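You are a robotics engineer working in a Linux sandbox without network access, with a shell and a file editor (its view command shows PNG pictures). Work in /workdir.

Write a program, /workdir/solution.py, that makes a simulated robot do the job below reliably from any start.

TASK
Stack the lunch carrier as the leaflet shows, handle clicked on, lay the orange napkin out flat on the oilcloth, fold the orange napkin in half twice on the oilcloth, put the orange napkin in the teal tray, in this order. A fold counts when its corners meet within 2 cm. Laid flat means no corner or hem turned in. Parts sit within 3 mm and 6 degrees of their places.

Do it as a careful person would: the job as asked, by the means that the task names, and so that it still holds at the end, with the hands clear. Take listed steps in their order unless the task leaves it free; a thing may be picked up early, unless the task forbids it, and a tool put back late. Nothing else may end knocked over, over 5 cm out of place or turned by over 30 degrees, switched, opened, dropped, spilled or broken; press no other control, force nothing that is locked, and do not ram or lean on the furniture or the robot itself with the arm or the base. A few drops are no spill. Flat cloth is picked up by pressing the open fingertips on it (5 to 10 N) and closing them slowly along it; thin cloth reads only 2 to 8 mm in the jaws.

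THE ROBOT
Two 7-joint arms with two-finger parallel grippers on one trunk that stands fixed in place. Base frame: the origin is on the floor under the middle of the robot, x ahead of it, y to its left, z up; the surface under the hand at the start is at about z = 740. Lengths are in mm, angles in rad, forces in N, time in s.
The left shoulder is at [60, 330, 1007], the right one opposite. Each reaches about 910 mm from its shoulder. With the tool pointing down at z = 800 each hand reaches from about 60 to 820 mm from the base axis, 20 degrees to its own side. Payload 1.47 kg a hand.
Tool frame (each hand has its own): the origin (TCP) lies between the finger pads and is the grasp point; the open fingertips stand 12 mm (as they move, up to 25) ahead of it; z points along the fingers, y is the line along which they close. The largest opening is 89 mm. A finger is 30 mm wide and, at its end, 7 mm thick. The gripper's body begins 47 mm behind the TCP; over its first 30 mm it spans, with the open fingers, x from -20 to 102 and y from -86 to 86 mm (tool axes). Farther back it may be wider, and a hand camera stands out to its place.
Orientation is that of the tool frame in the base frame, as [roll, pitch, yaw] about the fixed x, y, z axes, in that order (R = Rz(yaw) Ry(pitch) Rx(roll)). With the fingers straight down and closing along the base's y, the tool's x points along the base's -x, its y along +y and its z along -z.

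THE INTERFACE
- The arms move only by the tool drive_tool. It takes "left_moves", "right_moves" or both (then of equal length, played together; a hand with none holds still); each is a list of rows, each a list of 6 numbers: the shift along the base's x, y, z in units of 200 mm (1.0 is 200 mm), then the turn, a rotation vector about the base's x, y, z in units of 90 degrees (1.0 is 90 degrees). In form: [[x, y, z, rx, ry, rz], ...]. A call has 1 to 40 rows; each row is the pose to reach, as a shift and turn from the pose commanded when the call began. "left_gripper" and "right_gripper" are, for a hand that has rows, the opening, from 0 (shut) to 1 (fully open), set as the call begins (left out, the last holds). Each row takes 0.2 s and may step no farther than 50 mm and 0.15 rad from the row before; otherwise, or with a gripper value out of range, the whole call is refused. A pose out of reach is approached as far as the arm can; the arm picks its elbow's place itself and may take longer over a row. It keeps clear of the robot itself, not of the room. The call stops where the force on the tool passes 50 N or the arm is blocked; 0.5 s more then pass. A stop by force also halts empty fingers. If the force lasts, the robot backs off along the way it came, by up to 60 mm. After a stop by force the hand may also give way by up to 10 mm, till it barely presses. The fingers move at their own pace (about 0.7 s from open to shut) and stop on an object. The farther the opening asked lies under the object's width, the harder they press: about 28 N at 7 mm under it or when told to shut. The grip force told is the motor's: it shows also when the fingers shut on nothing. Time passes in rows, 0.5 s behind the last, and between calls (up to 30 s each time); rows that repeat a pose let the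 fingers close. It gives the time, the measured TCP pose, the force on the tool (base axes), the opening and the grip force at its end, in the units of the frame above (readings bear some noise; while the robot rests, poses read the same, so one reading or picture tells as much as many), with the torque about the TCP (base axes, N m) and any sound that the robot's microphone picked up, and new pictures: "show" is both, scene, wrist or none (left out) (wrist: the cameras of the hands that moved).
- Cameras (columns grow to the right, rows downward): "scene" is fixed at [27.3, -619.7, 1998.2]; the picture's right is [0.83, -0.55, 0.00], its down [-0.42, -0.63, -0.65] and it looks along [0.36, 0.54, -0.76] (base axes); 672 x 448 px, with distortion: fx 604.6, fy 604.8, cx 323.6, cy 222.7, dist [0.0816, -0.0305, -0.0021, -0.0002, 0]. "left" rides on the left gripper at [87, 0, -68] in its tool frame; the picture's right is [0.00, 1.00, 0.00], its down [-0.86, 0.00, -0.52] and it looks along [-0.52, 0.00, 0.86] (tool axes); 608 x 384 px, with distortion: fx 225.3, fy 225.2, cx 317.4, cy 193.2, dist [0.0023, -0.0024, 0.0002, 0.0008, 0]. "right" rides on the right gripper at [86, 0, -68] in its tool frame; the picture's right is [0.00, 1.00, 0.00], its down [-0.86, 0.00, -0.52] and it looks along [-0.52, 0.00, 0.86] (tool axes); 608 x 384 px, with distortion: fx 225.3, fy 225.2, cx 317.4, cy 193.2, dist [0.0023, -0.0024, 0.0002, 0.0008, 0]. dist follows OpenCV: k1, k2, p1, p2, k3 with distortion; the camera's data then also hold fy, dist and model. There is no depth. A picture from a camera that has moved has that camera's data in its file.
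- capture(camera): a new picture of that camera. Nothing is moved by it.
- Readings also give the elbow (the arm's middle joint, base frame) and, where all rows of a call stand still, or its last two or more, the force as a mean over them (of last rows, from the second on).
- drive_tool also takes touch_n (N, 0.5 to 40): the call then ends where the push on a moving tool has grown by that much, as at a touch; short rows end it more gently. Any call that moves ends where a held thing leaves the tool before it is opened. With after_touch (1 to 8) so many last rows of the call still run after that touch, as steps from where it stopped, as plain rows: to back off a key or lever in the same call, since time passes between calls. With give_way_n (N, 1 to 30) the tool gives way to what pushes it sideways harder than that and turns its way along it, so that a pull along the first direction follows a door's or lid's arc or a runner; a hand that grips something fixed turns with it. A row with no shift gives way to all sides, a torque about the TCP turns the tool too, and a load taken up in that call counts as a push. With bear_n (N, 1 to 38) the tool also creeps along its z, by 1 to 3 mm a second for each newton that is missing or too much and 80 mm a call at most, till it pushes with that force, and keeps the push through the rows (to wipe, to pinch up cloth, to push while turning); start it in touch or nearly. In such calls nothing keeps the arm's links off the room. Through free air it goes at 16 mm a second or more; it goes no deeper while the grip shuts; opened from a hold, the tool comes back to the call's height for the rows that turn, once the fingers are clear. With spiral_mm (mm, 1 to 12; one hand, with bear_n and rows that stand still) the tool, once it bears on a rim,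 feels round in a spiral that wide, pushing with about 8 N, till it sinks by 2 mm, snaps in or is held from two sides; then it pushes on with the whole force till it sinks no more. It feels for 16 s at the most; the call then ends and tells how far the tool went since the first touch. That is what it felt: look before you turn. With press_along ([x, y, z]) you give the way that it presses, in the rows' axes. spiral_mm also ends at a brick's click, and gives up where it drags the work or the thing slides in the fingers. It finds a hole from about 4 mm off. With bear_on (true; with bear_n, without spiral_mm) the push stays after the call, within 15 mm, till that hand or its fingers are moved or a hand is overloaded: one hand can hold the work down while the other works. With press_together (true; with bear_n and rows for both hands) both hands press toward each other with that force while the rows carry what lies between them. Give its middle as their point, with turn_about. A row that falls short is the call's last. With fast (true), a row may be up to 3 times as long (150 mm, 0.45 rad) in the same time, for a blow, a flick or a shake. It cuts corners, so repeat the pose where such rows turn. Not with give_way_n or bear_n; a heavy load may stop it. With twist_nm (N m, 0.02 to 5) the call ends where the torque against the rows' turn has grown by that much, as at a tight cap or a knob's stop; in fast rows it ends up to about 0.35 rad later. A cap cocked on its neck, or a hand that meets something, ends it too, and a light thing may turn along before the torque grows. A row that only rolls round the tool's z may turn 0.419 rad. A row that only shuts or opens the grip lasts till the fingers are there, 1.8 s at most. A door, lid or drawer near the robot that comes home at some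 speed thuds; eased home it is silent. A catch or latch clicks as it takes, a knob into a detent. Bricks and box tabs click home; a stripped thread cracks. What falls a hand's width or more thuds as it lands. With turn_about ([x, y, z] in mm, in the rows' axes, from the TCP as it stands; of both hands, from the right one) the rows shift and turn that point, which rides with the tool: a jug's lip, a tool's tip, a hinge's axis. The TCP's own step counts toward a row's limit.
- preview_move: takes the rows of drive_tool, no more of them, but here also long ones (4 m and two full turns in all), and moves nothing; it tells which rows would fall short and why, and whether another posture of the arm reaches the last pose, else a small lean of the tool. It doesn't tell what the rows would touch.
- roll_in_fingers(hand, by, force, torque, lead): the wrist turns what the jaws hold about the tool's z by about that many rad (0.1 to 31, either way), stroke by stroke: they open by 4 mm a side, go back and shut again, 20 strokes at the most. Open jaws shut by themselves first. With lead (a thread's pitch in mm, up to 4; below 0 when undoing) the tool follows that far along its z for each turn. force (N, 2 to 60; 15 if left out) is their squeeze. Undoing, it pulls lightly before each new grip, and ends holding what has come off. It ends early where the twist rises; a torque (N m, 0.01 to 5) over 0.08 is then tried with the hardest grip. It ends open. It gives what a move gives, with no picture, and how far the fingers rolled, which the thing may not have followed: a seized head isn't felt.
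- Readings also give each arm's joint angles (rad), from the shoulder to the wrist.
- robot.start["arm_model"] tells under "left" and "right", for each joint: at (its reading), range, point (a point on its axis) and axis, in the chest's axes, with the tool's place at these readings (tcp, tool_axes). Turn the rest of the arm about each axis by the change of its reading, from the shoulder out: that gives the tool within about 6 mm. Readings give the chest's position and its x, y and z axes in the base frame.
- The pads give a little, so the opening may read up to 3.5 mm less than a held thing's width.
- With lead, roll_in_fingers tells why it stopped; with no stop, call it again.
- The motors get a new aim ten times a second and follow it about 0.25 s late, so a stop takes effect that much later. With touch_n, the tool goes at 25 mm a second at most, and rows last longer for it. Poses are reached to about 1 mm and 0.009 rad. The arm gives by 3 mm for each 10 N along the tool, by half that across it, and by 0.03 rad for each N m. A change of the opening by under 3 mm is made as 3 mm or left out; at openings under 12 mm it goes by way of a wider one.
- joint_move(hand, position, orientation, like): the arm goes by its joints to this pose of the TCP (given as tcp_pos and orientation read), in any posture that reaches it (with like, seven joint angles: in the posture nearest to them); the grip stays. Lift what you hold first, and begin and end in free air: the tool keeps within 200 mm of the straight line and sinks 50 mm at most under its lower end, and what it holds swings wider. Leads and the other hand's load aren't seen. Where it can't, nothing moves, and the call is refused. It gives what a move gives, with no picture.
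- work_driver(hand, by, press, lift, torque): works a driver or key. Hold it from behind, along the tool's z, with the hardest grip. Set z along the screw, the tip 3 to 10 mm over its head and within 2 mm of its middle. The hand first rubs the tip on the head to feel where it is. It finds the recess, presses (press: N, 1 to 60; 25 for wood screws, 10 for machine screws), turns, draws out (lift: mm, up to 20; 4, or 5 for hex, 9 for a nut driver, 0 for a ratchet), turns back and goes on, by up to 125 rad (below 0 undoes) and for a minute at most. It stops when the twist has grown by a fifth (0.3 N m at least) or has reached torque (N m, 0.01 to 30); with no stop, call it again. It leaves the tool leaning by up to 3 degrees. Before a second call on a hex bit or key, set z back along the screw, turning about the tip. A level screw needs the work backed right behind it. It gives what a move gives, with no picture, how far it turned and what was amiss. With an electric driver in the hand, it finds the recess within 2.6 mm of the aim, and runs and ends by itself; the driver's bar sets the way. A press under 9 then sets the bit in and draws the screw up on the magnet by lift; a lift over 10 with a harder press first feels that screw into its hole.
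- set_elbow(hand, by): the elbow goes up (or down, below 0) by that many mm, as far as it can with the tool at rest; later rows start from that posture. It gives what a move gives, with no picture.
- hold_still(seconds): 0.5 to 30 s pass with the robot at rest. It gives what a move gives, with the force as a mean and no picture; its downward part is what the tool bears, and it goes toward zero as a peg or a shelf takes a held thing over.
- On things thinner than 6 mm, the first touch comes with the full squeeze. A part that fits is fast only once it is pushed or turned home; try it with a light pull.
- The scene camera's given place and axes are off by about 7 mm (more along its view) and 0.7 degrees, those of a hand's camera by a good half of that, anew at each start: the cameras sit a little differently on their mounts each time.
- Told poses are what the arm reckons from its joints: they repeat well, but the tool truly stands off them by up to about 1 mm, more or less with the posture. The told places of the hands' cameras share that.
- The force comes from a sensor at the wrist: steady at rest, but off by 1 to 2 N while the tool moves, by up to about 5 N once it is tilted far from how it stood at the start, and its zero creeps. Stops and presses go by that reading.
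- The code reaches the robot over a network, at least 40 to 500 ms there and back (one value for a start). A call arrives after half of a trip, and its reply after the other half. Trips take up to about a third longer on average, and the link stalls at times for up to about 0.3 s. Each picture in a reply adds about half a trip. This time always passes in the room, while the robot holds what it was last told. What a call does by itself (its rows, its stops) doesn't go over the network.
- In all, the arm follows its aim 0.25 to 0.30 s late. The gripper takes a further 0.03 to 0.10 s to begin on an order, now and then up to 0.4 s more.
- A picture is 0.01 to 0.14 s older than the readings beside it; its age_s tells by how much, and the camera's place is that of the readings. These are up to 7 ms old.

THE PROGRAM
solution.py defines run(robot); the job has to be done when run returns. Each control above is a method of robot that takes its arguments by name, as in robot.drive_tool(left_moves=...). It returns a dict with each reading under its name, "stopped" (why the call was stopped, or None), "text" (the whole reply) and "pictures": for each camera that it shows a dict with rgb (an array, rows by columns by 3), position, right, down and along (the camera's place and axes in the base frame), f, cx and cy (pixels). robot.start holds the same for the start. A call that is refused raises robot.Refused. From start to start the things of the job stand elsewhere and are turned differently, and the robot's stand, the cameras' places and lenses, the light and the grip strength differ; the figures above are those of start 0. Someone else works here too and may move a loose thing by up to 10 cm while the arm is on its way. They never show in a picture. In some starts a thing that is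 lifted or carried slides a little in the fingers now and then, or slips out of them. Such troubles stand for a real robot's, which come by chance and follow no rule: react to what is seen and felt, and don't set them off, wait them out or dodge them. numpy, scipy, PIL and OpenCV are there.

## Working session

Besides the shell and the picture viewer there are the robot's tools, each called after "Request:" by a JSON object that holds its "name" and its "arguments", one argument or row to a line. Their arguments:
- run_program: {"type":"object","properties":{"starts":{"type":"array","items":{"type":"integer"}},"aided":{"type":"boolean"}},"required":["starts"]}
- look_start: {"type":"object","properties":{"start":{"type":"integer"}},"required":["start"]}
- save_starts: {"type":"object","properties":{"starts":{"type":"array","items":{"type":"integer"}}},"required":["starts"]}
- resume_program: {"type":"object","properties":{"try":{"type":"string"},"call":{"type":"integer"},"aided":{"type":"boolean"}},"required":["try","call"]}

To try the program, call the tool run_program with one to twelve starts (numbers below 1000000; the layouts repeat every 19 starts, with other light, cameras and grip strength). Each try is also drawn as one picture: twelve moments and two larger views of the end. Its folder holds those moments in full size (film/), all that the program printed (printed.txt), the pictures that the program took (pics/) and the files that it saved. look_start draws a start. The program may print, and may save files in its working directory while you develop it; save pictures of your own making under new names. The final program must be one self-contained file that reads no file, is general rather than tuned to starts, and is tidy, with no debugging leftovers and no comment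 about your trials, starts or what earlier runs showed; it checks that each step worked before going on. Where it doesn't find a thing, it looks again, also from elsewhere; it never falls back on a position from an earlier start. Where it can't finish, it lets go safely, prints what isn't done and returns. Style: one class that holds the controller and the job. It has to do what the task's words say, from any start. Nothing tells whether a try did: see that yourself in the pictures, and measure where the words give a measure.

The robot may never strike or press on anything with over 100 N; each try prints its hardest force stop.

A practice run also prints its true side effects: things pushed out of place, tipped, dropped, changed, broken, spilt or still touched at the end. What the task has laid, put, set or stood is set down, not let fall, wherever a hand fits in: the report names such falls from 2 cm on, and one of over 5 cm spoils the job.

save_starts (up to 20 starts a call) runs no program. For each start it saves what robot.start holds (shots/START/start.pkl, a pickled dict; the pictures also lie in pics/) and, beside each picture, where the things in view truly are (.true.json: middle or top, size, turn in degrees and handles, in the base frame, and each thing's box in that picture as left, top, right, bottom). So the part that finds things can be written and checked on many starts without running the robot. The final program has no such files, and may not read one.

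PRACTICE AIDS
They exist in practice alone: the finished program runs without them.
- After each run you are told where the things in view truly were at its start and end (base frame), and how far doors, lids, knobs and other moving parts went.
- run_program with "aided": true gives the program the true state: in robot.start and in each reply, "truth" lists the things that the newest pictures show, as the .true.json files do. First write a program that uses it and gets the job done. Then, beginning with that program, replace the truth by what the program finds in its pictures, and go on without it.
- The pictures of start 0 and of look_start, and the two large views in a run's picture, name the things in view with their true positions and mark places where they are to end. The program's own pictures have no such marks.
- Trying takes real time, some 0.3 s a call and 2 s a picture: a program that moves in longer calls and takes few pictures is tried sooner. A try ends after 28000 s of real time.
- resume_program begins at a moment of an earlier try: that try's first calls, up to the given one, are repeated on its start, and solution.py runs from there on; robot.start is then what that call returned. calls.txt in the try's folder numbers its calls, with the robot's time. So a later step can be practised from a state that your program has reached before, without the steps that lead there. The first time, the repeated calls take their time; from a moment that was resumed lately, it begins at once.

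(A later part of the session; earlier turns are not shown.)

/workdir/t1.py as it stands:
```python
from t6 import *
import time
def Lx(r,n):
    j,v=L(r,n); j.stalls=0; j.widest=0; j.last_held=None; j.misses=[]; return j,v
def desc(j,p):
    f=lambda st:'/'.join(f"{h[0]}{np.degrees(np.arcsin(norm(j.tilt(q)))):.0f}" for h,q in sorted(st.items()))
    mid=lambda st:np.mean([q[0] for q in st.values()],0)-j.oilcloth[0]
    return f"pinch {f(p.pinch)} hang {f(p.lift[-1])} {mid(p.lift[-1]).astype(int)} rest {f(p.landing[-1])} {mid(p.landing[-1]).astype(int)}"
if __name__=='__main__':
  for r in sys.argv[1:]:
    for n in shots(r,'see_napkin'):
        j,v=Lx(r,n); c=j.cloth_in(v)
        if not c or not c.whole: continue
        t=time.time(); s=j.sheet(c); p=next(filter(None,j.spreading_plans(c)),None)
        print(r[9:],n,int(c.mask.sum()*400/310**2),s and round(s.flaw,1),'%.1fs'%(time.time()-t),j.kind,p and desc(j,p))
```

```bash
cd /workdir; for s in 38 39 40 41 43 44; do echo "== $s"; grep -E "REC|FOLD|SEEN|TROUBLE|CRASH" runs/048_start$s/log.txt | sed -e 's/  */ /g' | cut -c1-190 | head -60 | grep -v "SEEN 0 share 0.[0-7]"; done | head -230
```

```text
== 38
[310] REC 1 | single | l2.4/0 | open 0.42 top 769 sides [72, 143, 192, 259] | shot 40
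[355] REC 2 | hem+1-78 243/0.5 c1 30,30 0,0 | r4.1/5 l2.0/10 | open 0.46 top 772 sides [123, 190, 207, 263] | shot 41
[410] REC 3 | hem+1-78 269/0.1 c1 30,30 0,0 | r9.9/1 l6.8/0 | open 0.59 top 773 sides [133, 167, 233, 253] | shot 42
[460] REC 4 | hem-1-20 238/0.7 c1 30,30 0,0 | r4.4/5 l2.4/5 | open 0.76 top 764 sides [313, 164, 278, 233] | shot 44
[514] REC 5 | hem-1-20 314/1.0 c2 30,30 0,0 | r2.4/35 l2.7/1 | open 0.92 top 759 sides [303, 287, 303, 300] | shot 46
[532] SEEN 0 share 0.94 flaw None [306.7 276.9 303.8 313.6] shot 46
[577] REC 6 | hem+1-78 286/0.9 c2 30,30 0,0 | r1.7/20 l2.4/0 | open 0.89 top 769 sides [266, 295, 312, 306] | shot 47
[588] SEEN 0 share 0.93 flaw None [309.2 271.2 300.4 321.6] shot 48
[606] REC 7 | slide | | open 0.89 top 760 sides [253, 301, 307, 301] | shot 49
[609] SEEN 0 share 0.91 flaw None [296.4 303.2 273.5 305. ] shot 49
[657] REC 8 | hem+1-62 285/1.0 c2 30,30 0,0 | r4.4/10 l2.0/15 | open 0.89 top 754 sides [309, 286, 249, 311] | shot 50
[672] SEEN 0 share 0.92 flaw None [277.3 312.8 283.1 301.6] shot 51
[716] REC 9 | hem+1-62 313/1.0 c2 30,30 0,0 | r2.0/5 l4.8/10 | open 0.97 top 755 sides [299, 307, 314, 311] | shot 52
[727] SEEN 0 share 1.00 flaw 5.5 [300.8 303.2 315.6 310.2] shot 53
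[746] REC 10 | slide | | open 0.98 top 754 sides [301, 307, 312, 313] | shot 54
[749] SEEN 1 share 1.00 flaw 6.2 [300.7 302.1 313.8 315.5] shot 54
[787] FOLD fold_first r2.0/5 l2.0/0 d [5,10,307,309,316,318] top 756 open 0.51 [[-67,188,1],[-72,179,3],[-85,-129,3],[-80,-127,1]]
[797] SEEN 2 share 0.52 flaw None [315.8 157.8 308.5 155.8] shot 55
[857] FOLD fold_second l4.1/25 d [3,8,11,12,17,18] top 757 open 0.26 [[-160,-50,2],[-148,-49,6],[-142,-52,1],[-159,-47,2]]
[871] SEEN 3 share 0.26 flaw None [157. 163.2 154.1 152.1] shot 56
[909] FOLD put_in_tray l6.5/20 d [6,17,17,42,56,58] top 782 open 0.23 [[216,255,1],[218,272,1],[203,312,1],[210,256,1]]
[914] TROUBLE the hands can't get at the napkin
[914] REC 1 | single | !the hands can't get at the napkin | open 0.23 top 782 sides [17, 42, 56, 6] | shot 61
[917] TROUBLE the hands can't get at the napkin
[917] REC 2 | single | !the hands can't get at the napkin | open 0.23 top 782 sides [17, 42, 56, 6] | shot 62
[920] TROUBLE the hands can't get at the napkin
[920] REC 3 | single | !the hands can't get at the napkin | open 0.23 top 782 sides [17, 42, 56, 6] | shot 63
[923] TROUBLE the hands can't get at the napkin
[923] REC 4 | single | !the hands can't get at the napkin | open 0.23 top 782 sides [17, 42, 56, 6] | shot 64
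[926] TROUBLE the hands can't get at the napkin
[926] REC 5 | single | !the hands can't get at the napkin | open 0.23 top 782 sides [17, 42, 56, 6] | shot 65
[930] TROUBLE the hands can't get at the napkin
[930] REC 6 | single | !the hands can't get at the napkin | open 0.23 top 782 sides [17, 42, 56, 6] | shot 66
[933] TROUBLE the hands can't get at the napkin
[933] REC 7 | single | !the hands can't get at the napkin | open 0.23 top 782 sides [17, 42, 56, 6] | shot 67
[936] TROUBLE the hands can't get at the napkin
[936] REC 8 | single | !the hands can't get at the napkin | open 0.23 top 782 sides [17, 42, 56, 6] | shot 68
[939] TROUBLE the hands can't get at the napkin
[939] REC 9 | single | !the hands can't get at the napkin | open 0.23 top 782 sides [17, 42, 56, 6] | shot 69
[942] TROUBLE the hands can't get at the napkin
[942] REC 10 | single | !the hands can't get at the napkin | open 0.23 top 782 sides [17, 42, 56, 6] | shot 70
[945] TROUBLE the hands can't get at the napkin
[945] REC 11 | single | !the hands can't get at the napkin | open 0.23 top 782 sides [17, 42, 56, 6] | shot 71
== 39
[174] TROUBLE the fingers didn't close on the handle
[368] REC 1 | single | l2.3/0 | open 0.36 top 785 sides [223, 73, 281, 186] | shot 43
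[415] REC 2 | pair 210 | r4.8/1 l3.9/0 | open 0.33 top 776 sides [261, 43, 287, 192] | shot 44
[467] REC 3 | hem+1-110 208/0.6 c0 30,30 0,0 | r4.4/10 l9.9/10 | open 0.31 top 787 sides [249, 28, 266, 175] | shot 46
[527] REC 4 | pair 176 | r4.4/5 l2.8/1 | open 0.42 top 772 sides [247, 21, 278, 282] | shot 48
[579] REC 5 | hem+1-110 264/0.3 c0 30,30 0,0 | r2.1/1 l3.2/0 | open 0.86 top 765 sides [285, 310, 292, 235] | shot 50
[591] SEEN 0 share 0.87 flaw None [285.6 290.4 278.5 304.7] shot 51
[611] REC 6 | slide | | open 0.9 top 766 sides [292, 310, 279, 224] | shot 52
[614] SEEN 0 share 0.92 flaw None [301.6 309.5 290.6 296.4] shot 52
[660] REC 7 | hem+1-110 309/1.0 c2 30,30 0,0 | r2.3/10 l3.2/10 | open 0.93 top 755 sides [301, 305, 301, 307] | shot 53
[671] SEEN 0 share 0.92 flaw None [287.2 311.8 278.2 304.5] shot 54
[692] REC 8 | slide | | open 0.97 top 755 sides [306, 310, 312, 302] | shot 55
[695] SEEN 0 share 0.99 flaw 13.8 [312.3 304.8 300.8 309.1] shot 55
[738] REC 9 | hem+1-110 306/1.0 c2 30,30 0,0 | r4.8/10 l2.3/9 | open 0.93 top 749 sides [307, 303, 312, 293] | shot 56
[754] SEEN 0 share 0.93 flaw None [312.6 279. 306.4 290.3] shot 57
[776] REC 10 | slide | | open 0.99 top 748 sides [313, 314, 311, 311] | shot 58
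[780] SEEN 1 share 1.02 flaw 2.8 [308.6 307.1 312.4 317.8] shot 59
[819] FOLD fold_first r2.3/0 l2.1/0 d [1,1,316,316,317,317] top 752 open 0.51 [[-79,-163,1],[-110,152,1],[-111,151,1],[-78,-163,2]]
[828] SEEN 2 share 0.51 flaw None [155.2 314.1 156. 309.8] shot 60
[884] TROUBLE the napkin couldn't be laid down as planned
[884] FOLD fold_second l3.9/25 !the napkin couldn't be laid down as planned d [3,7,10,29,36,39] top 776 open 0.25 [[-94,-83,1],[-95,-90,1],[-96,-93,1],[-92,-54,1]]
[899] SEEN 3 share 0.25 flaw None [145.7 160. 164.8 146.9] shot 61
[937] FOLD put_in_tray l4.4/20 d [2,2,2,48,50,50] top 781 open 0.24 [[245,262,5],[244,260,5],[246,260,6],[230,308,5]]
[974] TROUBLE the napkin couldn't be laid down as planned
[974] REC 1 | single | l2.1/0 !the napkin couldn't be laid down as planned | open 0.23 top 782 sides [4, 1, 49, 46] | shot 65
[1023] REC 2 | single | l2.3/1 | open 0.26 top 780 sides [140, 37, 123, 22] | shot 69
[1068] REC 3 | single | l3.7/0 | open 0.26 top 786 sides [159, 23, 146, 36] | shot 70
[1110] REC 4 | single | l3.9/0 | open 0.32 top 785 sides [184, 33, 158, 43] | shot 71
[1151] REC 5 | hem-1-20 185/0.4 c1 30,30 0,0 | r3.9/5 l2.3/25 | open 0.33 top 777 sides [85, 80, 157, 82] | shot 72
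[1213] REC 6 | pair 142 | r3.7/0 l3.2/5 | open 0.34 top 779 sides [87, 119, 151, 101] | shot 74
[1268] TROUBLE the napkin couldn't be laid down as planned
[1268] REC 7 | pair 149 | r2.1/0 l5.3/5 !the napkin couldn't be laid down as planned | open 0.31 top 785 sides [148, 65, 146, 56] | shot 76
[1316] REC 8 | single | l4.8/0 | open 0.38 top 776 sides [142, 111, 177, 90] | shot 78
== 40
[118] TROUBLE the fingers didn't close on the lid
[291] REC 1 | single | l3.6/0 | open 0.25 top 780 sides [96, 37, 210, 132] | shot 43
[330] REC 2 | single | l5.3/0 | open 0.29 top 788 sides [126, 58, 199, 124] | shot 44
[379] REC 3 | pair 171 | r5.3/0 l2.8/1 | open 0.42 top 789 sides [218, 133, 254, 180] | shot 45
[423] REC 4 | hem-1-20 207/0.9 c1 30,30 0,0 | r2.0/0 l2.0/20 | open 0.77 top 779 sides [300, 312, 194, 297] | shot 47
[431] SEEN 0 share 0.80 flaw None [302.5 302. 314.5 205.5] shot 47
[472] REC 5 | hem+1-110 305/0.8 c2 30,30 0,0 | r2.0/10 l2.0/5 | open 0.97 top 756 sides [314, 305, 304, 309] | shot 48
[482] SEEN 0 share 0.97 flaw None [308.9 283.6 307.5 312.3] shot 49
[499] REC 6 | slide | | open 0.99 top 750 sides [310, 312, 303, 307] | shot 50
[501] SEEN 1 share 1.00 flaw 2.6 [301.8 309.9 312.2 312.3] shot 50
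[536] FOLD fold_first r2.0/0 l2.0/0 d [7,7,309,310,315,316] top 752 open 0.5 [[-99,-158,8],[-99,-157,1],[-140,155,1],[-139,149,5]]
[544] SEEN 2 share 0.51 flaw None [155. 316.9 154.5 306.7] shot 51
[599] FOLD fold_second l3.6/25 d [4,6,7,21,24,27] top 765 open 0.23 [[-102,-38,0],[-107,-62,1],[-111,-64,2],[-111,-57,3]]
[612] SEEN 3 share 0.25 flaw None [149.7 153.9 163.1 145.6] shot 52
[649] FOLD put_in_tray l3.1/20 d [2,4,6,6,7,8] top 759 open 0.26 [[230,247,5],[234,245,6],[236,246,6],[230,248,11]]
[651] SEEN 4 share 0.27 flaw None [157.1 159.4 160.7 160.1] shot 55
== 41
[279] REC 1 | single | l3.1/0 | open 0.41 top 769 sides [183, 289, 65, 197] | shot 38
[322] REC 2 | hem+1-110 241/0.2 c0 30,30 0,0 | r2.0/5 l2.5/5 | open 0.57 top 775 sides [115, 243, 104, 272] | shot 39
[365] REC 3 | hem-1-20 295/1.0 c1 30,30 0,0 | r3.9/0 l2.0/0 | open 0.97 top 749 sides [306, 311, 312, 315] | shot 40
[376] SEEN 0 share 0.99 flaw 13.8 [309.1 306.6 301.5 310.5] shot 41
[417] REC 4 | hem+1-110 304/1.0 c2 30,30 0,0 | r2.0/11 l2.0/9 | open 0.91 top 752 sides [303, 298, 309, 307] | shot 42
[428] SEEN 0 share 0.90 flaw None [306.1 281.9 299.6 283.2] shot 43
[447] REC 5 | slide | | open 0.98 top 749 sides [311, 310, 308, 312] | shot 44
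[450] SEEN 1 share 1.00 flaw 2.0 [312.5 303.4 309.4 307.8] shot 44
[483] FOLD fold_first r2.0/0 l2.0/0 d [3,6,313,315,317,319] top 753 open 0.5 [[-82,-153,1],[-73,163,1],[-76,165,2],[-86,-149,3]]
[493] SEEN 2 share 0.51 flaw None [315. 153.3 307.5 156.1] shot 45
[550] FOLD fold_second l3.6/5 d [5,15,18,20,20,22] top 770 open 0.26 [[-129,-53,1],[-132,-58,1],[-120,-74,1],[-112,-61,1]]
[599] REC 1 | single | l5.9/0 | open 0.25 top 782 sides [98, 23, 92, 15] | shot 47
[637] REC 2 | single | l2.5/0 | open 0.29 top 786 sides [177, 38, 154, 19] | shot 48
[676] TROUBLE the napkin couldn't be laid down as planned
[676] REC 3 | pair 143 | r3.1/0 l2.5/5 !the napkin couldn't be laid down as planned | open 0.26 top 801 sides [74, 244, 132, 69] | shot 49
[741] REC 4 | pair 135 | r4.8/15 l2.8/15 | open 0.69 top 768 sides [182, 292, 248, 297] | shot 50
[775] TROUBLE the fingers didn't get a good hold of the napkin
[775] REC 5 | pair 266 | r2.8/0 l0.0/0 !the fingers didn't get a good hold of the napkin | open 0.69 top 762 sides [178, 273, 245, 298] | shot 51
[827] REC 6 | pair 220 | r7.3/1 l2.0/0 | open 0.69 top 761 sides [114, 302, 267, 242] | shot 52
[882] REC 7 | hem+1-110 219/0.9 c1 30,30 0,0 | r2.5/10 l2.0/15 | open 0.65 top 767 sides [205, 225, 166, 286] | shot 54
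[927] REC 8 | single | l2.0/0 | open 0.31 top 783 sides [36, 156, 118, 162] | shot 56
[981] REC 9 | pair 141 | r2.5/31 l2.8/0 | open 0.38 top 784 sides [146, 129, 181, 231] | shot 57
[1030] REC 10 | hem-1-20 216/0.7 c1 30,30 0,0 | r2.0/1 l3.1/15 | open 0.72 top 762 sides [149, 263, 154, 299] | shot 59
[1083] REC 11 | hem-1-20 299/1.0 c2 30,30 0,90 | r2.5/25 l2.0/10 | open 0.86 top 771 sides [249, 281, 311, 269] | shot 61
[1092] SEEN 0 share 0.89 flaw None [313.2 274.7 298.3 278.4] shot 61
[1137] REC 12 | hem-1-20 312/1.0 c2 30,30 90,90 | r2.5/35 l2.5/0 | open 0.93 top 759 sides [296, 302, 305, 278] | shot 62
[1146] SEEN 0 share 0.95 flaw None [298.3 292. 307.6 309.5] shot 62
[1188] REC 13 | hem+1-20 277/0.8 c2 30,30 90,0 | r2.0/40 l2.5/0 | open 0.95 top 755 sides [296, 311, 308, 275] | shot 63
[1201] SEEN 0 share 0.98 flaw 7.0 [305.3 302.3 299.4 317.2] shot 64
[1238] REC 14 | hem-1-20 310/1.0 c2 30,30 0,0 | r2.5/0 l2.0/0 | open 0.96 top 751 sides [305, 299, 310, 303] | shot 65
[1248] SEEN 0 share 0.99 flaw None [306.4 302.2 307.1 312.7] shot 66
[1292] REC 15 | hem+1-110 307/1.0 c2 30,30 0,0 | r2.0/10 l3.1/9 | open 0.93 top 750 sides [302, 307, 307, 306] | shot 67
[1302] SEEN 0 share 0.93 flaw None [286.1 308.2 286.1 308.1] shot 68
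== 43
[290] REC 1 | single | l6.0/0 | open 0.2 top 794 sides [143, 45, 157, 59] | shot 38
[312] TROUBLE the fingers didn't get a good hold of the napkin
[312] REC 2 | single | l1.2/0 !the fingers didn't get a good hold of the napkin | open 0.21 top 795 sides [148, 32, 162, 54] | shot 39
[344] REC 3 | single | l4.4/0 | open 0.25 top 789 sides [169, 17, 184, 37] | shot 40
[379] REC 4 | single | l10.8/1 | open 0.29 top 795 sides [137, 102, 44, 165] | shot 41
[424] REC 5 | pair 136 | r3.7/15 l6.0/15 | open 0.36 top 775 sides [300, 88, 108, 126] | shot 42
[468] REC 6 | hem-1-20 253/0.8 c1 30,30 0,0 | r3.2/5 l2.1/5 | open 0.41 top 776 sides [249, 64, 190, 272] | shot 44
[519] REC 7 | hem+1-78 181/0.9 c1 30,30 0,0 | r2.8/20 l2.1/20 | open 0.63 top 765 sides [310, 160, 173, 237] | shot 45
[574] REC 8 | hem+1-110 314/0.9 c2 30,30 0,0 | r2.3/5 l2.3/10 | open 0.94 top 751 sides [310, 306, 305, 293] | shot 47
[584] SEEN 0 share 0.93 flaw None [282.9 307.9 289.4 311.2] shot 48
[603] REC 9 | slide | | open 0.97 top 751 sides [311, 308, 301, 309] | shot 49
[606] SEEN 1 share 1.00 flaw 3.2 [310.1 303.3 308.2 312.3] shot 49
[642] FOLD fold_first r2.3/0 l2.3/0 d [4,13,302,306,313,317] top 750 open 0.51 [[-65,159,1],[-68,-153,7],[-67,-157,8],[-70,148,6]]
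[650] SEEN 2 share 0.51 flaw None [313.6 154. 311.4 154.3] shot 50
[704] FOLD fold_second l3.9/14 d [14,18,21,25,37,43] top 766 open 0.27 [[-119,-88,1],[-86,-105,1],[-76,-94,1],[-101,-90,6]]
[755] REC 1 | hem-1-20 156/1.0 c2 30,30 0,0 | r3.9/41 l2.1/15 | open 0.35 top 774 sides [165, 57, 176, 44] | shot 52
[812] REC 2 | pair 138 | r2.1/15 l2.3/14 | open 0.65 top 762 sides [145, 246, 230, 77] | shot 53
[854] REC 3 | single | l1.6/0 | open 0.37 top 778 sides [89, 261, 146, 234] | shot 54
[890] REC 4 | hem-1-20 275/0.8 c0 30,30 0,0 | r8.5/0 l3.2/0 | open 0.48 top 768 sides [58, 265, 234, 267] | shot 55
[938] REC 5 | hem+1-110 214/0.9 c1 30,30 0,0 | r2.3/5 l2.3/15 | open 0.85 top 762 sides [303, 267, 270, 308] | shot 56
[949] SEEN 0 share 0.83 flaw None [318.2 228.8 284.4 298.8] shot 57
[970] REC 6 | slide | | open 0.94 top 756 sides [302, 275, 300, 312] | shot 58
[975] SEEN 0 share 0.97 flaw None [312.9 292. 299.2 314.3] shot 59
[1010] REC 7 | hem-1-20 310/1.0 c2 30,30 0,0 | r2.1/0 l2.1/0 | open 0.96 top 757 sides [306, 302, 298, 312] | shot 60
[1021] SEEN 1 share 0.99 flaw 4.6 [310.7 312. 306.3 297.7] shot 61
[1057] FOLD fold_first r2.1/1 l2.1/1 d [6,12,305,310,311,316] top 768 open 0.49 [[-111,149,2],[-84,-160,11],[-78,-165,1],[-108,143,1]]
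[1066] SEEN 2 share 0.50 flaw None [159.9 316.7 147.3 306.9] shot 62
[1123] TROUBLE the napkin couldn't be laid down as planned
[1123] FOLD fold_second l3.9/25 !the napkin couldn't be laid down as planned d [5,16,16,21,21,33] top 763 open 0.26 [[-92,-96,2],[-76,-91,1],[-97,-94,1],[-108,-82,5]]
[1136] SEEN 3 share 0.26 flaw None [149.7 160. 170.6 152.9] shot 63
[1172] FOLD put_in_tray l6.0/20 d [2,6,8,26,30,31] top 775 open 0.25 [[239,242,7],[211,254,4],[240,242,5],[233,239,8]]
[1174] SEEN 4 share 0.25 flaw None [149.4 151. 161.8 156.1] shot 66
== 44
[289] REC 1 | single | l8.4/0 | open 0.53 top 771 sides [89, 225, 117, 243] | shot 39
[330] REC 2 | hem+1-62 267/0.1 c1 30,30 0,0 | r2.7/5 l3.3/5 | open 0.63 top 775 sides [90, 315, 201, 242] | shot 40
[375] REC 3 | hem-1-20 315/1.0 c2 30,30 0,0 | r2.4/0 l2.1/0 | open 0.94 top 758 sides [309, 312, 283, 301] | shot 41
[386] SEEN 0 share 0.95 flaw None [309.4 286.4 305.5 306.4] shot 42
[426] REC 4 | hem+1-62 300/1.0 c2 30,30 0,0 | r2.1/1 l2.1/1 | open 0.96 top 761 sides [316, 313, 312, 296] | shot 43
[437] SEEN 0 share 0.99 flaw 10.9 [309. 286.4 307.8 321.9] shot 44
[477] REC 5 | hem+1-62 307/1.0 c2 30,30 0,0 | r3.6/5 l2.1/9 | open 0.93 top 758 sides [311, 314, 296, 315] | shot 45
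[491] SEEN 0 share 0.98 flaw None [309.8 302.6 302.5 295. ] shot 46
[534] REC 6 | hem+1-62 314/1.0 c2 30,30 0,0 | r2.4/5 l2.4/10 | open 1.0 top 748 sides [314, 311, 311, 313] | shot 47
[544] SEEN 0 share 1.02 flaw 2.0 [308.6 311.6 310.1 312.6] shot 48
[561] REC 7 | slide | | open 0.98 top 749 sides [313, 312, 309, 312] | shot 49
[563] SEEN 1 share 1.01 flaw 2.9 [309.4 307.7 310.6 310.3] shot 49
[600] FOLD fold_first r2.1/0 l2.1/1 d [4,9,309,309,312,312] top 759 open 0.49 [[-99,-139,3],[-90,-139,1],[-78,172,1],[-80,169,4]]
[609] SEEN 2 share 0.51 flaw None [312.8 154.1 308.6 157.6] shot 50
[658] TROUBLE the napkin couldn't be laid down as planned
[658] FOLD fold_second l5.1/25 !the napkin couldn't be laid down as planned d [4,7,8,15,17,21] top 772 open 0.24 [[-99,-44,1],[-114,-29,1],[-115,-37,1],[-112,-36,4]]
[709] REC 1 | hem-1-20 156/1.0 c2 30,30 0,0 | r3.6/35 l5.7/25 | open 0.37 top 761 sides [253, 41, 2, 295] | shot 52
[762] REC 2 | hem+1-62 301/0.9 c1 30,45 0,0 | r13.2/10 l3.9/15 | open 0.35 top 767 sides [221, 73, 19, 294] | shot 53
[807] REC 3 | single | l1.5/1 | open 0.41 top 774 sides [199, 159, 203, 191] | shot 55
[854] REC 4 | single | l9.6/0 | open 0.34 top 786 sides [213, 174, 222, 165] | shot 56
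[904] REC 5 | single | l2.7/0 | open 0.33 top 782 sides [113, 151, 185, 136] | shot 57
[943] REC 6 | single | l2.4/0 | open 0.36 top 775 sides [169, 184, 87, 151] | shot 58
[985] REC 7 | hem+1-62 178/0.4 c0 30,30 0,0 | r3.6/15 l5.1/25 | open 0.43 top 771 sides [210, 200, 94, 156] | shot 59
[1034] REC 8 | hem-1-45 156/1.0 c1 30,30 0,0 | r2.1/0 l2.1/25 | open 0.53 top 771 sides [233, 290, 122, 156] | shot 61
[1084] REC 9 | hem-1-20 207/0.8 c1 30,30 0,0 | r2.1/20 l2.4/10 | open 0.58 top 768 sides [308, 230, 58, 191] | shot 62
[1144] REC 10 | hem+1-62 305/0.9 c2 30,30 0,0 | r2.1/5 l3.6/10 | open 0.98 top 764 sides [311, 313, 295, 306] | shot 63
[1155] SEEN 0 share 1.02 flaw 2.9 [315.7 304.2 313.6 306.5] shot 64
[1171] REC 11 | slide | | open 0.97 top 755 sides [313, 309, 294, 308] | shot 65
[1174] SEEN 1 share 0.99 flaw 4.4 [310.2 300. 303.2 313.7] shot 65
[1211] FOLD fold_first r2.1/0 l2.4/0 d [3,14,304,306,313,315] top 768 open 0.48 [[-79,170,5],[-83,-142,4],[-86,-144,4],[-81,161,16]]
[1219] SEEN 2 share 0.51 flaw None [314.3 150.3 310. 155.3] shot 66
[1276] FOLD fold_second l2.7/25 d [24,122,187,189,297,303] top 779 open 0.38 [[-172,138,22],[-193,131,12],[-9,-109,9],[-108,-37,11]]
[1337] REC 1 | pair 188 | r4.8/15 l3.6/1 | open 0.36 top 775 sides [33, 287, 98, 206] | shot 68
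```

```bash
cd /workdir; cat t10.py; python t10.py 048
```

```text
from off import *
import sys
for d in sorted(glob.glob(f'runs/{sys.argv[1]}_*')):
    run=d[5:]; last={}
    for n in shots(run):
        s=pickle.load(open(f'{d}/shot_{n:03d}.pkl','rb')); T=s['memory'].get('T',{})
        for name in ('lunch carrier','teal tray'):
            t=T.get(name)
            if t:
                p=np.r_[t['centre'][:2],t['yaw']]
                if name in last and norm(p-last[name])>4: print(run,n,'t=%d'%s['state']['time_s'],name,(p-last[name]).round(),s['memory'].get('kind'),s['memory'].get('note'))
                last[name]=p
048_start38 59 t=911 teal tray [  1. 108.   0.] put_in_tray 
048_start39 61 t=898 lunch carrier [  1.  12. -14.] fold_second 
048_start41 46 t=563 lunch carrier [ 12.  10. -16.] fold_second 
048_start43 63 t=1136 lunch carrier [ -1.  10. -12.] fold_second 
048_start44 51 t=671 lunch carrier [ 0.  9. -9.] fold_second 
048_start44 53 t=773 lunch carrier [ 2.  4. -6.] hem+1-62 301/0.9 c1 30,45 0,0  r13.2/10 l3.9/15
048_start44 67 t=1289 lunch carrier [ 13.   8. -15.] fold_second 
048_start45 19 t=190 lunch carrier [ 0. -5.  3.] None None
048_start47 45 t=493 lunch carrier [  7.   7. -11.] fold_second 
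048_start48 53 t=724 lunch carrier [  1.  10. -12.] fold_second 
048_start49 58 t=814 lunch carrier [ 6.  7. -9.] fold_second 
048_start49 61 t=857 teal tray [  2. 108.   0.] put_in_tray 
```

```bash
cd /workdir; J=1 W=260 ./lg 048_start39 828 900; echo; J=1 W=260 ./lg 048_start41 493 563 | grep -v rub
```

```text
[828] look_at/travel l 17 [400.3 324.3 1099.8] F [0.1 0.4 0.3] gap 0.0 j [-0.1 -0.7 0.1 2.4 0.1 1.2 -0.1]
[828] LOOK 060 left see_napkin/look_down/look_at
[828] SEEN 2 share 0.51 flaw None [155.2 314.1 156. 309.8] shot 60
[828] preview True fold_second every row is in reach
[837] touch_down/follow_steps l 29 [568.4 323.7 789.4] F [-0.5 0.2 0.2] gap 40.0 j [-0.3 0.7 0.4 1.6 -0.2 1.3 0.2]
[837] touch_down/follow_steps r 29 [467.8 315.7 790.4] F [1.9 0. 0.7] gap 40.5 j [0.9 1.2 0.5 0.8 -1. 1.1 1.4]
[839] lay/touch_down l 3 [568.9 323.4 769.8] F [-0.3 -0.1 1.4] gap 40.0 {'touch_n': 3} STOP the force on the tool changed by as much as was asked; the j [-0.3 0.8 0.4 1.6 -0.2 1.3 0.2]
[841] lay/touch_down r 4 [467.6 315.9 770. ] F [1.7 0.3 1.6] gap 40.5 {'touch_n': 3} STOP the force on the tool changed by as much as was asked; the j [0.9 1.2 0.5 0.8 -1. 1.1 1.4]
[843] catch_tent/shift r 1 [467.6 315.2 777.7] F [1.9 0.2 0.6] gap 66.5 j [0.9 1.2 0.5 0.8 -1. 1.1 1.4]
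[844] rub/press l 2 [569.7 323.7 769.5] F [-2.1 0.5 6.1] gap 40.0 {'bear_n': 6, 'press_along': [0, 0, -1]} j [-0.3 0.8 0.4 1.6 -0.2 1.3 0.2]
[846] rub/press l 2 [570.4 323.5 770.5] F [0. 0.1 4.3] gap 26.9 {'bear_n': 6, 'press_along': [0, 0, -1]} j [-0.3 0.8 0.4 1.6 -0.2 1.3 0.2]
[847] rub/press l 2 [570.7 322.7 770.3] F [0.1 -0.5 5.3] gap 11.3 {'bear_n': 6, 'press_along': [0, 0, -1]} j [-0.3 0.8 0.4 1.6 -0.2 1.3 0.2]
[854] rub/press l 2 [570. 322.9 770. ] F [0. -0.4 5.8] gap 3.9 {'bear_n': 6, 'press_along': [0, 0, -1]} j [-0.3 0.8 0.4 1.6 -0.2 1.3 0.2]
[856] catch_tent/shift l 8 [568.9 323.6 811.4] F [-0.4 0. 0.3] gap 3.7 j [-0.3 0.7 0.4 1.5 -0.2 1.4 0.2]
[862] catch_tent/set_gap r 1 [467.6 315.3 777.7] F [1.7 0.2 0.6] gap 40.5 j [0.9 1.2 0.5 0.8 -1. 1.1 1.4]
[864] catch_tent/set_gap r 1 [467.6 315.3 777.7] F [1.8 0.4 0.8] gap 20.0 j [0.9 1.2 0.5 0.8 -1. 1.1 1.4]
[865] catch_tent/set_gap r 1 [467.6 315.3 777.7] F [1.8 0.1 0.7] gap 3.7 j [0.9 1.2 0.5 0.8 -1. 1.1 1.4]
[872] carry/follow_steps l 29 [360.3 374.6 957.8] F [-0.2 0.2 0.4] gap 3.7 j [-0.7 -0.4 0.2 2.5 0.5 1.3 0.9]
[872] carry/follow_steps r 29 [360.3 275.1 957.7] F [0.6 1.3 -0.1] gap 3.2 j [0.2 0.8 1.1 1.6 -0.7 0.8 -0.1]
[878] carry/follow_steps l 26 [530.4 374.1 798.2] F [-0.6 0. 0.6] gap 3.7 j [-0.5 0.4 0.3 2.1 0.5 0.8 1. ]
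[878] carry/follow_steps r 26 [530.6 274.9 798. ] F [0.7 1.1 -0.1] gap 3.2 j [0.4 1.3 0.9 1. -0.7 0.8 -0.5]
[880] carry/follow_steps l 6 [549.1 373.9 774. ] F [-0.4 0. 1.1] gap 3.7 STOP the arm was blocked (forearm on something outside); the com j [-0.5 0.5 0.3 2.1 0.4 0.8 1. ]
[880] carry/follow_steps r 6 [549.5 285.9 799.1] F [0.9 2. -0.4] gap 3.2 STOP the arm was blocked (forearm on something outside); the com j [0.5 1.3 0.9 0.8 -0.7 0.9 -0.6]
[880] text: the right forearm leant on something, up to 52 N | hardest press of base, trunk or arm so far: 52 N | stops so far: 1
[882] release/follow_steps l 2 [548.8 374. 774.2] F [-0.4 0.2 0.5] gap 43.7 j [-0.5 0.5 0.3 2.1 0.4 0.8 1. ]
[882] release/follow_steps r 2 [549.9 285.7 799.4] F [0.7 1.4 0.2] gap 43.2 j [0.5 1.3 0.9 0.8 -0.7 0.9 -0.6]
[882] text: hardest press of base, trunk or arm so far: 52 N | stops so far: 1
[884] release/follow_steps l 10 [548. 374.1 1004.2] F [-0.4 0.2 -0.2] gap 43.7 j [-0.5 0.1 0.3 1.8 0.4 1.3 1.2]
[884] release/follow_steps r 10 [531.6 263.5 1030. ] F [0.9 1.3 0.1] gap 43.2 j [0.5 1. 1. 0.7 -0.6 1.3 -0.6]
[884] text: hardest press of base, trunk or arm so far: 52 N | stops so far: 1
[884] TROUBLE the napkin couldn't be laid down as planned
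[884] FOLD fold_second l3.9/25 !the napkin couldn't be laid down as planned d [3,7,10,29,36,39] top 776 open 0.25 [[-94,-83,1],[-95,-90,1],[-96,-93,1],[-92,-54,1]]
[890] park/travel r 19 [419.7 -480.8 1025.3] F [0.7 0.4 0. ] gap 43.2 j [-2.2 0.7 2.1 2.1 -0.6 1.5 0.1]
[890] text: hardest press of base, trunk or arm so far: 52 N | stops so far: 1
[894] rearrange right [-2.2 0.7 2.1 2.1 -0.6 1.5 0.1] [-0.1 -0.3 -0.3 2.2 -0.1 1.3 -0.3]
[899] look_at/travel l 19 [380.5 324.2 1099.8] F [-0.1 0.2 0.4] gap 0.0 j [-0.3 -0.8 0.2 2.4 0.2 1.2 -0.2]
[899] text: hardest press of base, trunk or arm so far: 52 N | stops so far: 1
[899] LOOK 061 left see_napkin/look_down/look_at
[899] SEEN 3 share 0.25 flaw None [145.7 160. 164.8 146.9] shot 61

[493] look_at/travel l 17 [399.7 322.2 1100.5] F [0.2 0.1 0.3] gap 0.0 j [-0.2 -0.7 0.2 2.4 0.1 1.2 -0.1]
[493] LOOK 045 left see_napkin/look_down/look_at
[493] SEEN 2 share 0.51 flaw None [315. 153.3 307.5 156.1] shot 45
[493] preview True fold_second every row is in reach
[501] touch_down/follow_steps l 29 [584. 322.3 787.4] F [0.1 0.4 -0.2] gap 40.0 j [-0.2 0.5 0.2 1.9 -0.2 0.8 0.1]
[501] touch_down/follow_steps r 29 [477.4 324.2 789.3] F [0.1 -0.1 -0.7] gap 40.0 j [1. 1.3 0.4 0.7 -1.2 1.1 1.7]
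[503] lay/touch_down l 4 [584.8 322.7 766.9] F [0.2 0.6 0.5] gap 40.0 {'touch_n': 3} STOP the force on the tool changed by as much as was asked; the j [-0.2 0.5 0.2 1.9 -0.2 0.8 0.1]
[505] lay/touch_down r 4 [477.6 324.6 769.8] F [-0.3 0.5 0.1] gap 40.0 {'touch_n': 3} STOP the force on the tool changed by as much as was asked; the j [1. 1.3 0.4 0.7 -1.2 1.1 1.7]
[506] catch_tent/shift r 1 [477.3 325.5 777.7] F [0.1 0.1 -0.4] gap 66.1 j [1. 1.3 0.4 0.7 -1.2 1.1 1.7]
[519] catch_tent/shift l 8 [584.9 322.6 808. ] F [0. 0.4 -0.2] gap 3.6 j [-0.2 0.5 0.2 1.9 -0.1 0.9 0.1]
[520] catch_tent/set_gap r 1 [477.3 325.4 777.6] F [0.2 0.2 -0.3] gap 39.5 j [1. 1.3 0.4 0.7 -1.2 1.1 1.7]
[526] catch_tent/set_gap r 1 [477.3 325.4 777.6] F [0.1 0.2 -0.4] gap 19.6 j [1. 1.3 0.4 0.7 -1.2 1.1 1.7]
[532] catch_tent/set_gap r 1 [477.3 325.4 777.7] F [0.1 0.1 0. ] gap 2.8 j [1. 1.3 0.4 0.7 -1.2 1.1 1.7]
[539] carry/follow_steps l 30 [360. 377.5 957.5] F [0.4 0.1 0.4] gap 3.6 j [-0.5 -0.5 0.1 2.5 0.4 1.3 1. ]
[539] carry/follow_steps r 30 [360.5 272.1 958. ] F [0.2 0.1 -0.2] gap 2.8 j [0.2 0.8 1.2 1.6 -0.8 0.9 -0.1]
[544] carry/follow_steps l 26 [530.3 377.7 797.7] F [0.1 0. 0.2] gap 3.6 j [-0.3 0.3 0.1 2.1 0.4 0.8 1. ]
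[544] carry/follow_steps r 26 [530. 272.5 797.7] F [-0.4 0.2 -0.7] gap 2.8 j [0.4 1.3 1. 1. -0.8 0.8 -0.5]
[546] carry/follow_steps l 6 [549.9 378.2 773.4] F [0.3 0.1 1.3] gap 3.6 j [-0.3 0.4 0.1 2.1 0.5 0.8 1. ]
[546] carry/follow_steps r 6 [549.7 272.7 773.9] F [-1.2 0.3 2.2] gap 2.8 j [0.4 1.4 1. 0.9 -0.8 0.9 -0.5]
[546] text: the right forearm leant on something, up to 7 N
[548] release/follow_steps l 2 [549.8 378.2 773.5] F [0.4 0.1 0.3] gap 35.6 j [-0.3 0.4 0.1 2.1 0.5 0.8 1. ]
[548] release/follow_steps r 2 [549.4 272.3 772.6] F [-0.4 0.1 -0.4] gap 36.1 j [0.4 1.4 1. 0.9 -0.8 0.9 -0.5]
[548] text: the right forearm leant on something, up to 6 N
[550] release/follow_steps l 10 [549.4 378.7 1005.5] F [0.3 0. 0. ] gap 35.6 j [-0.3 0.1 0. 1.8 0.3 1.3 1.2]
[550] release/follow_steps r 10 [540. 259.7 1005.9] F [0. -0.1 -0.6] gap 36.1 j [0.5 1.1 1. 0.7 -0.6 1.3 -0.6]
[550] FOLD fold_second l3.6/5 d [5,15,18,20,20,22] top 770 open 0.26 [[-129,-53,1],[-132,-58,1],[-120,-74,1],[-112,-61,1]]
[555] park/travel r 19 [420. -481.2 1025.2] F [-0.1 0.5 -0.6] gap 36.1 j [-2.1 0.8 2.1 2.1 -0.7 1.5 0.2]
[559] rearrange right [-2.1 0.8 2.1 2.1 -0.7 1.5 0.2] [-0.1 -0.3 -0.3 2.2 -0.1 1.3 -0.3]
```

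```bash
cd /workdir; J=1 W=230 ./lg 048_start38 871 915; cat tl.py; cat fk.py | head -40; cat t11.py
```

```text
[871] look_at/travel l 19 [355.3 295.4 1099.8] F [0. -0.4 0.7] gap 0.0 j [-0.5 -1. 0.4 2.4 0.4 1.4 -0.3]
[871] LOOK 056 left see_napkin/look_down/look_at
[871] SEEN 3 share 0.26 flaw None [157. 163.2 154.1 152.1] shot 56
[874] look_at/travel l 11 [598.8 590.5 1074.6] F [0.1 -0.4 0.6] gap 0.0 j [-0.7 0.2 0.2 1.6 0.1 1.1 -0.5]
[874] LOOK 057 left find_tray/look_down/look_at
[878] look_at/travel l 11 [367.8 297. 1099.6] F [0.1 -0.6 0.5] gap 0.0 j [-0.5 -0.9 0.4 2.4 0.4 1.3 -0.3]
[878] LOOK 058 left see_napkin/look_down/look_at
[885] touch_down/follow_steps l 26 [543.3 298.1 784.6] F [-0.1 -0.2 0.7] gap 40.1 j [-0.3 0.6 0.5 1.8 -0.2 1.2 -1.3]
[886] lay/touch_down l 3 [543.1 298.6 771.2] F [-0.4 0.3 2.1] gap 40.1 {'touch_n': 3} STOP the force on the tool changed by as much as was asked; the j [-0.3 0.6 0.4 1.8 -0.3 1.1 -1.3]
[888] rub/press l 2 [544.3 298.1 770.6] F [0.4 -0.4 3.7] gap 40.1 {'bear_n': 6, 'press_along': [0, 0, -1]} j [-0.3 0.6 0.4 1.8 -0.3 1.1 -1.3]
[889] rub/press l 2 [539.4 297.9 770. ] F [3.3 -0.3 5.7] gap 27.2 {'bear_n': 6, 'press_along': [0, 0, -1]} j [-0.3 0.6 0.5 1.8 -0.3 1.1 -1.3]
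[890] rub/press l 2 [531.5 297.9 767.7] F [2.6 0.1 4.7] gap 13.6 {'bear_n': 6, 'press_along': [0, 0, -1]} j [-0.3 0.6 0.5 1.9 -0.3 1.1 -1.3]
[892] rub/press l 2 [525. 297.8 766.1] F [2.5 -0.6 6.6] gap 6.5 {'bear_n': 6, 'press_along': [0, 0, -1]} j [-0.3 0.6 0.5 1.9 -0.3 1.1 -1.3]
[898] carry/follow_steps l 25 [688.5 295.7 966.6] F [-0.1 -0.3 0.4] gap 2.4 j [-0.1 0.6 0.2 1.3 -0.1 1.3 0.1]
[902] carry/follow_steps l 20 [688.1 642.7 806.3] F [0.4 -0.4 0.7] gap 2.4 j [-0.5 1. 0.1 0.9 -0.1 1.2 -0.4]
[904] carry/follow_steps l 5 [690.1 652. 777. ] F [0. -1.8 7.1] gap 2.4 j [-0.5 1.1 0.1 0.9 -0.1 1.2 -0.4]
[906] release/follow_steps l 2 [690.1 652.3 778.2] F [-0.2 -0.3 0.7] gap 36.4 j [-0.5 1.1 0.1 0.9 -0.1 1.2 -0.4]
[909] release/follow_steps l 9 [652.8 633.7 999.8] F [0. -0.4 1.1] gap 36.4 j [-0.5 0.8 0.1 0.8 -0.1 1.6 -0.4]
[909] FOLD put_in_tray l6.5/20 d [6,17,17,42,56,58] top 782 open 0.23 [[216,255,1],[218,272,1],[203,312,1],[210,256,1]]
[912] look_at/travel l 6 [597.6 590.9 1099.4] F [-0.2 -0.4 0.7] gap 0.0 j [-0.7 0.2 0.2 1.5 0.1 1.2 -0.5]
[912] LOOK 059 left see_napkin/look_down/look_at
[914] look_at/travel l 3 [600.2 590.3 1074.9] F [0.1 -0.1 0.9] gap 0.0 j [-0.7 0.2 0.2 1.6 0.1 1.1 -0.5]
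[914] LOOK 060 left find_tray/look_down/look_at
[914] SEEN 0 share 0.23 flaw None [139. 161.5 136.1 156. ] shot 60
[914] TROUBLE the hands can't get at the napkin
[914] REC 1 | single | !the hands can't get at the napkin | open 0.23 top 782 sides [17, 42, 56, 6] | shot 61
import pickle,cv2,numpy as np,glob,json,os
def S(run,name): return pickle.load(open(glob.glob(f'runs/{run}{"" if "_" in run else "*"}/shot_{name}.pkl')[0],'rb'))
def bgr(p): return np.ascontiguousarray(p['rgb'][:,:,::-1])
def mont(ims,cols=2,out='tmp/a.png',scale=1):
    ims=list(ims)
    h=max(i.shape[0] for i in ims); w=max(i.shape[1] for i in ims)
    ims=[cv2.copyMakeBorder(i if i.ndim==3 else cv2.cvtColor(i,cv2.COLOR_GRAY2BGR),0,h-i.shape[0],0,w-i.shape[1],cv2.BORDER_CONSTANT) for i in ims]
    while len(ims)%cols: ims.append(np.zeros_like(ims[0]))
    m=np.vstack([np.hstack(ims[i:i+cols]) for i in range(0,len(ims),cols)])
    if scale!=1: m=cv2.resize(m,None,fx=scale,fy=scale,interpolation=cv2.INTER_CUBIC if scale>1 else cv2.INTER_AREA)
    cv2.imwrite(out,m)
from off import *
import re
st=pickle.load(open('shots/0/start.pkl','rb')); M=st['arm_model']
def fk(h,a):
    js=[dict(point=p,axis=a,at=t) for p,a,t in zip(M[h]['point'],M[h]['axis'],M[h]['at'])]; T=(np.zeros(3),np.eye(3)); pts=[]; ax=[]
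    for q,x in zip(js,a):
        p=vec(*q['point']); pts.append(apply(T,p)); ax.append(T[1]@vec(*q['axis'])); R=turn(vec(*q['axis']),np.degrees(x-q['at'])); T=chain(T,(p-R@p,R))
    return np.array(pts+[apply(T,vec(*M[h]['tcp']))])+(0,0,1007), np.array(ax)
def joints(run):
    cur={}
    for l in open(f'runs/{run}/log.txt'):
        m=re.match(r'\[(\d+)\] (\S+) ([lr]) .* j \[(.*)\]',l)
        if m:
            cur[LEFT if m[3]=='l' else RIGHT]=[float(x) for x in m[4].split()]
            yield int(m[1]),m[2],m[3],dict(cur),l
from t1 import *
def fix(j,**k):
    for a,v in {**vars(J()),**vars(j),**k}.items(): setattr(j,a,v)
    j.can_follow=lambda *a:True
    j.lay=lambda p:print(desc(j,p))
    return j
```

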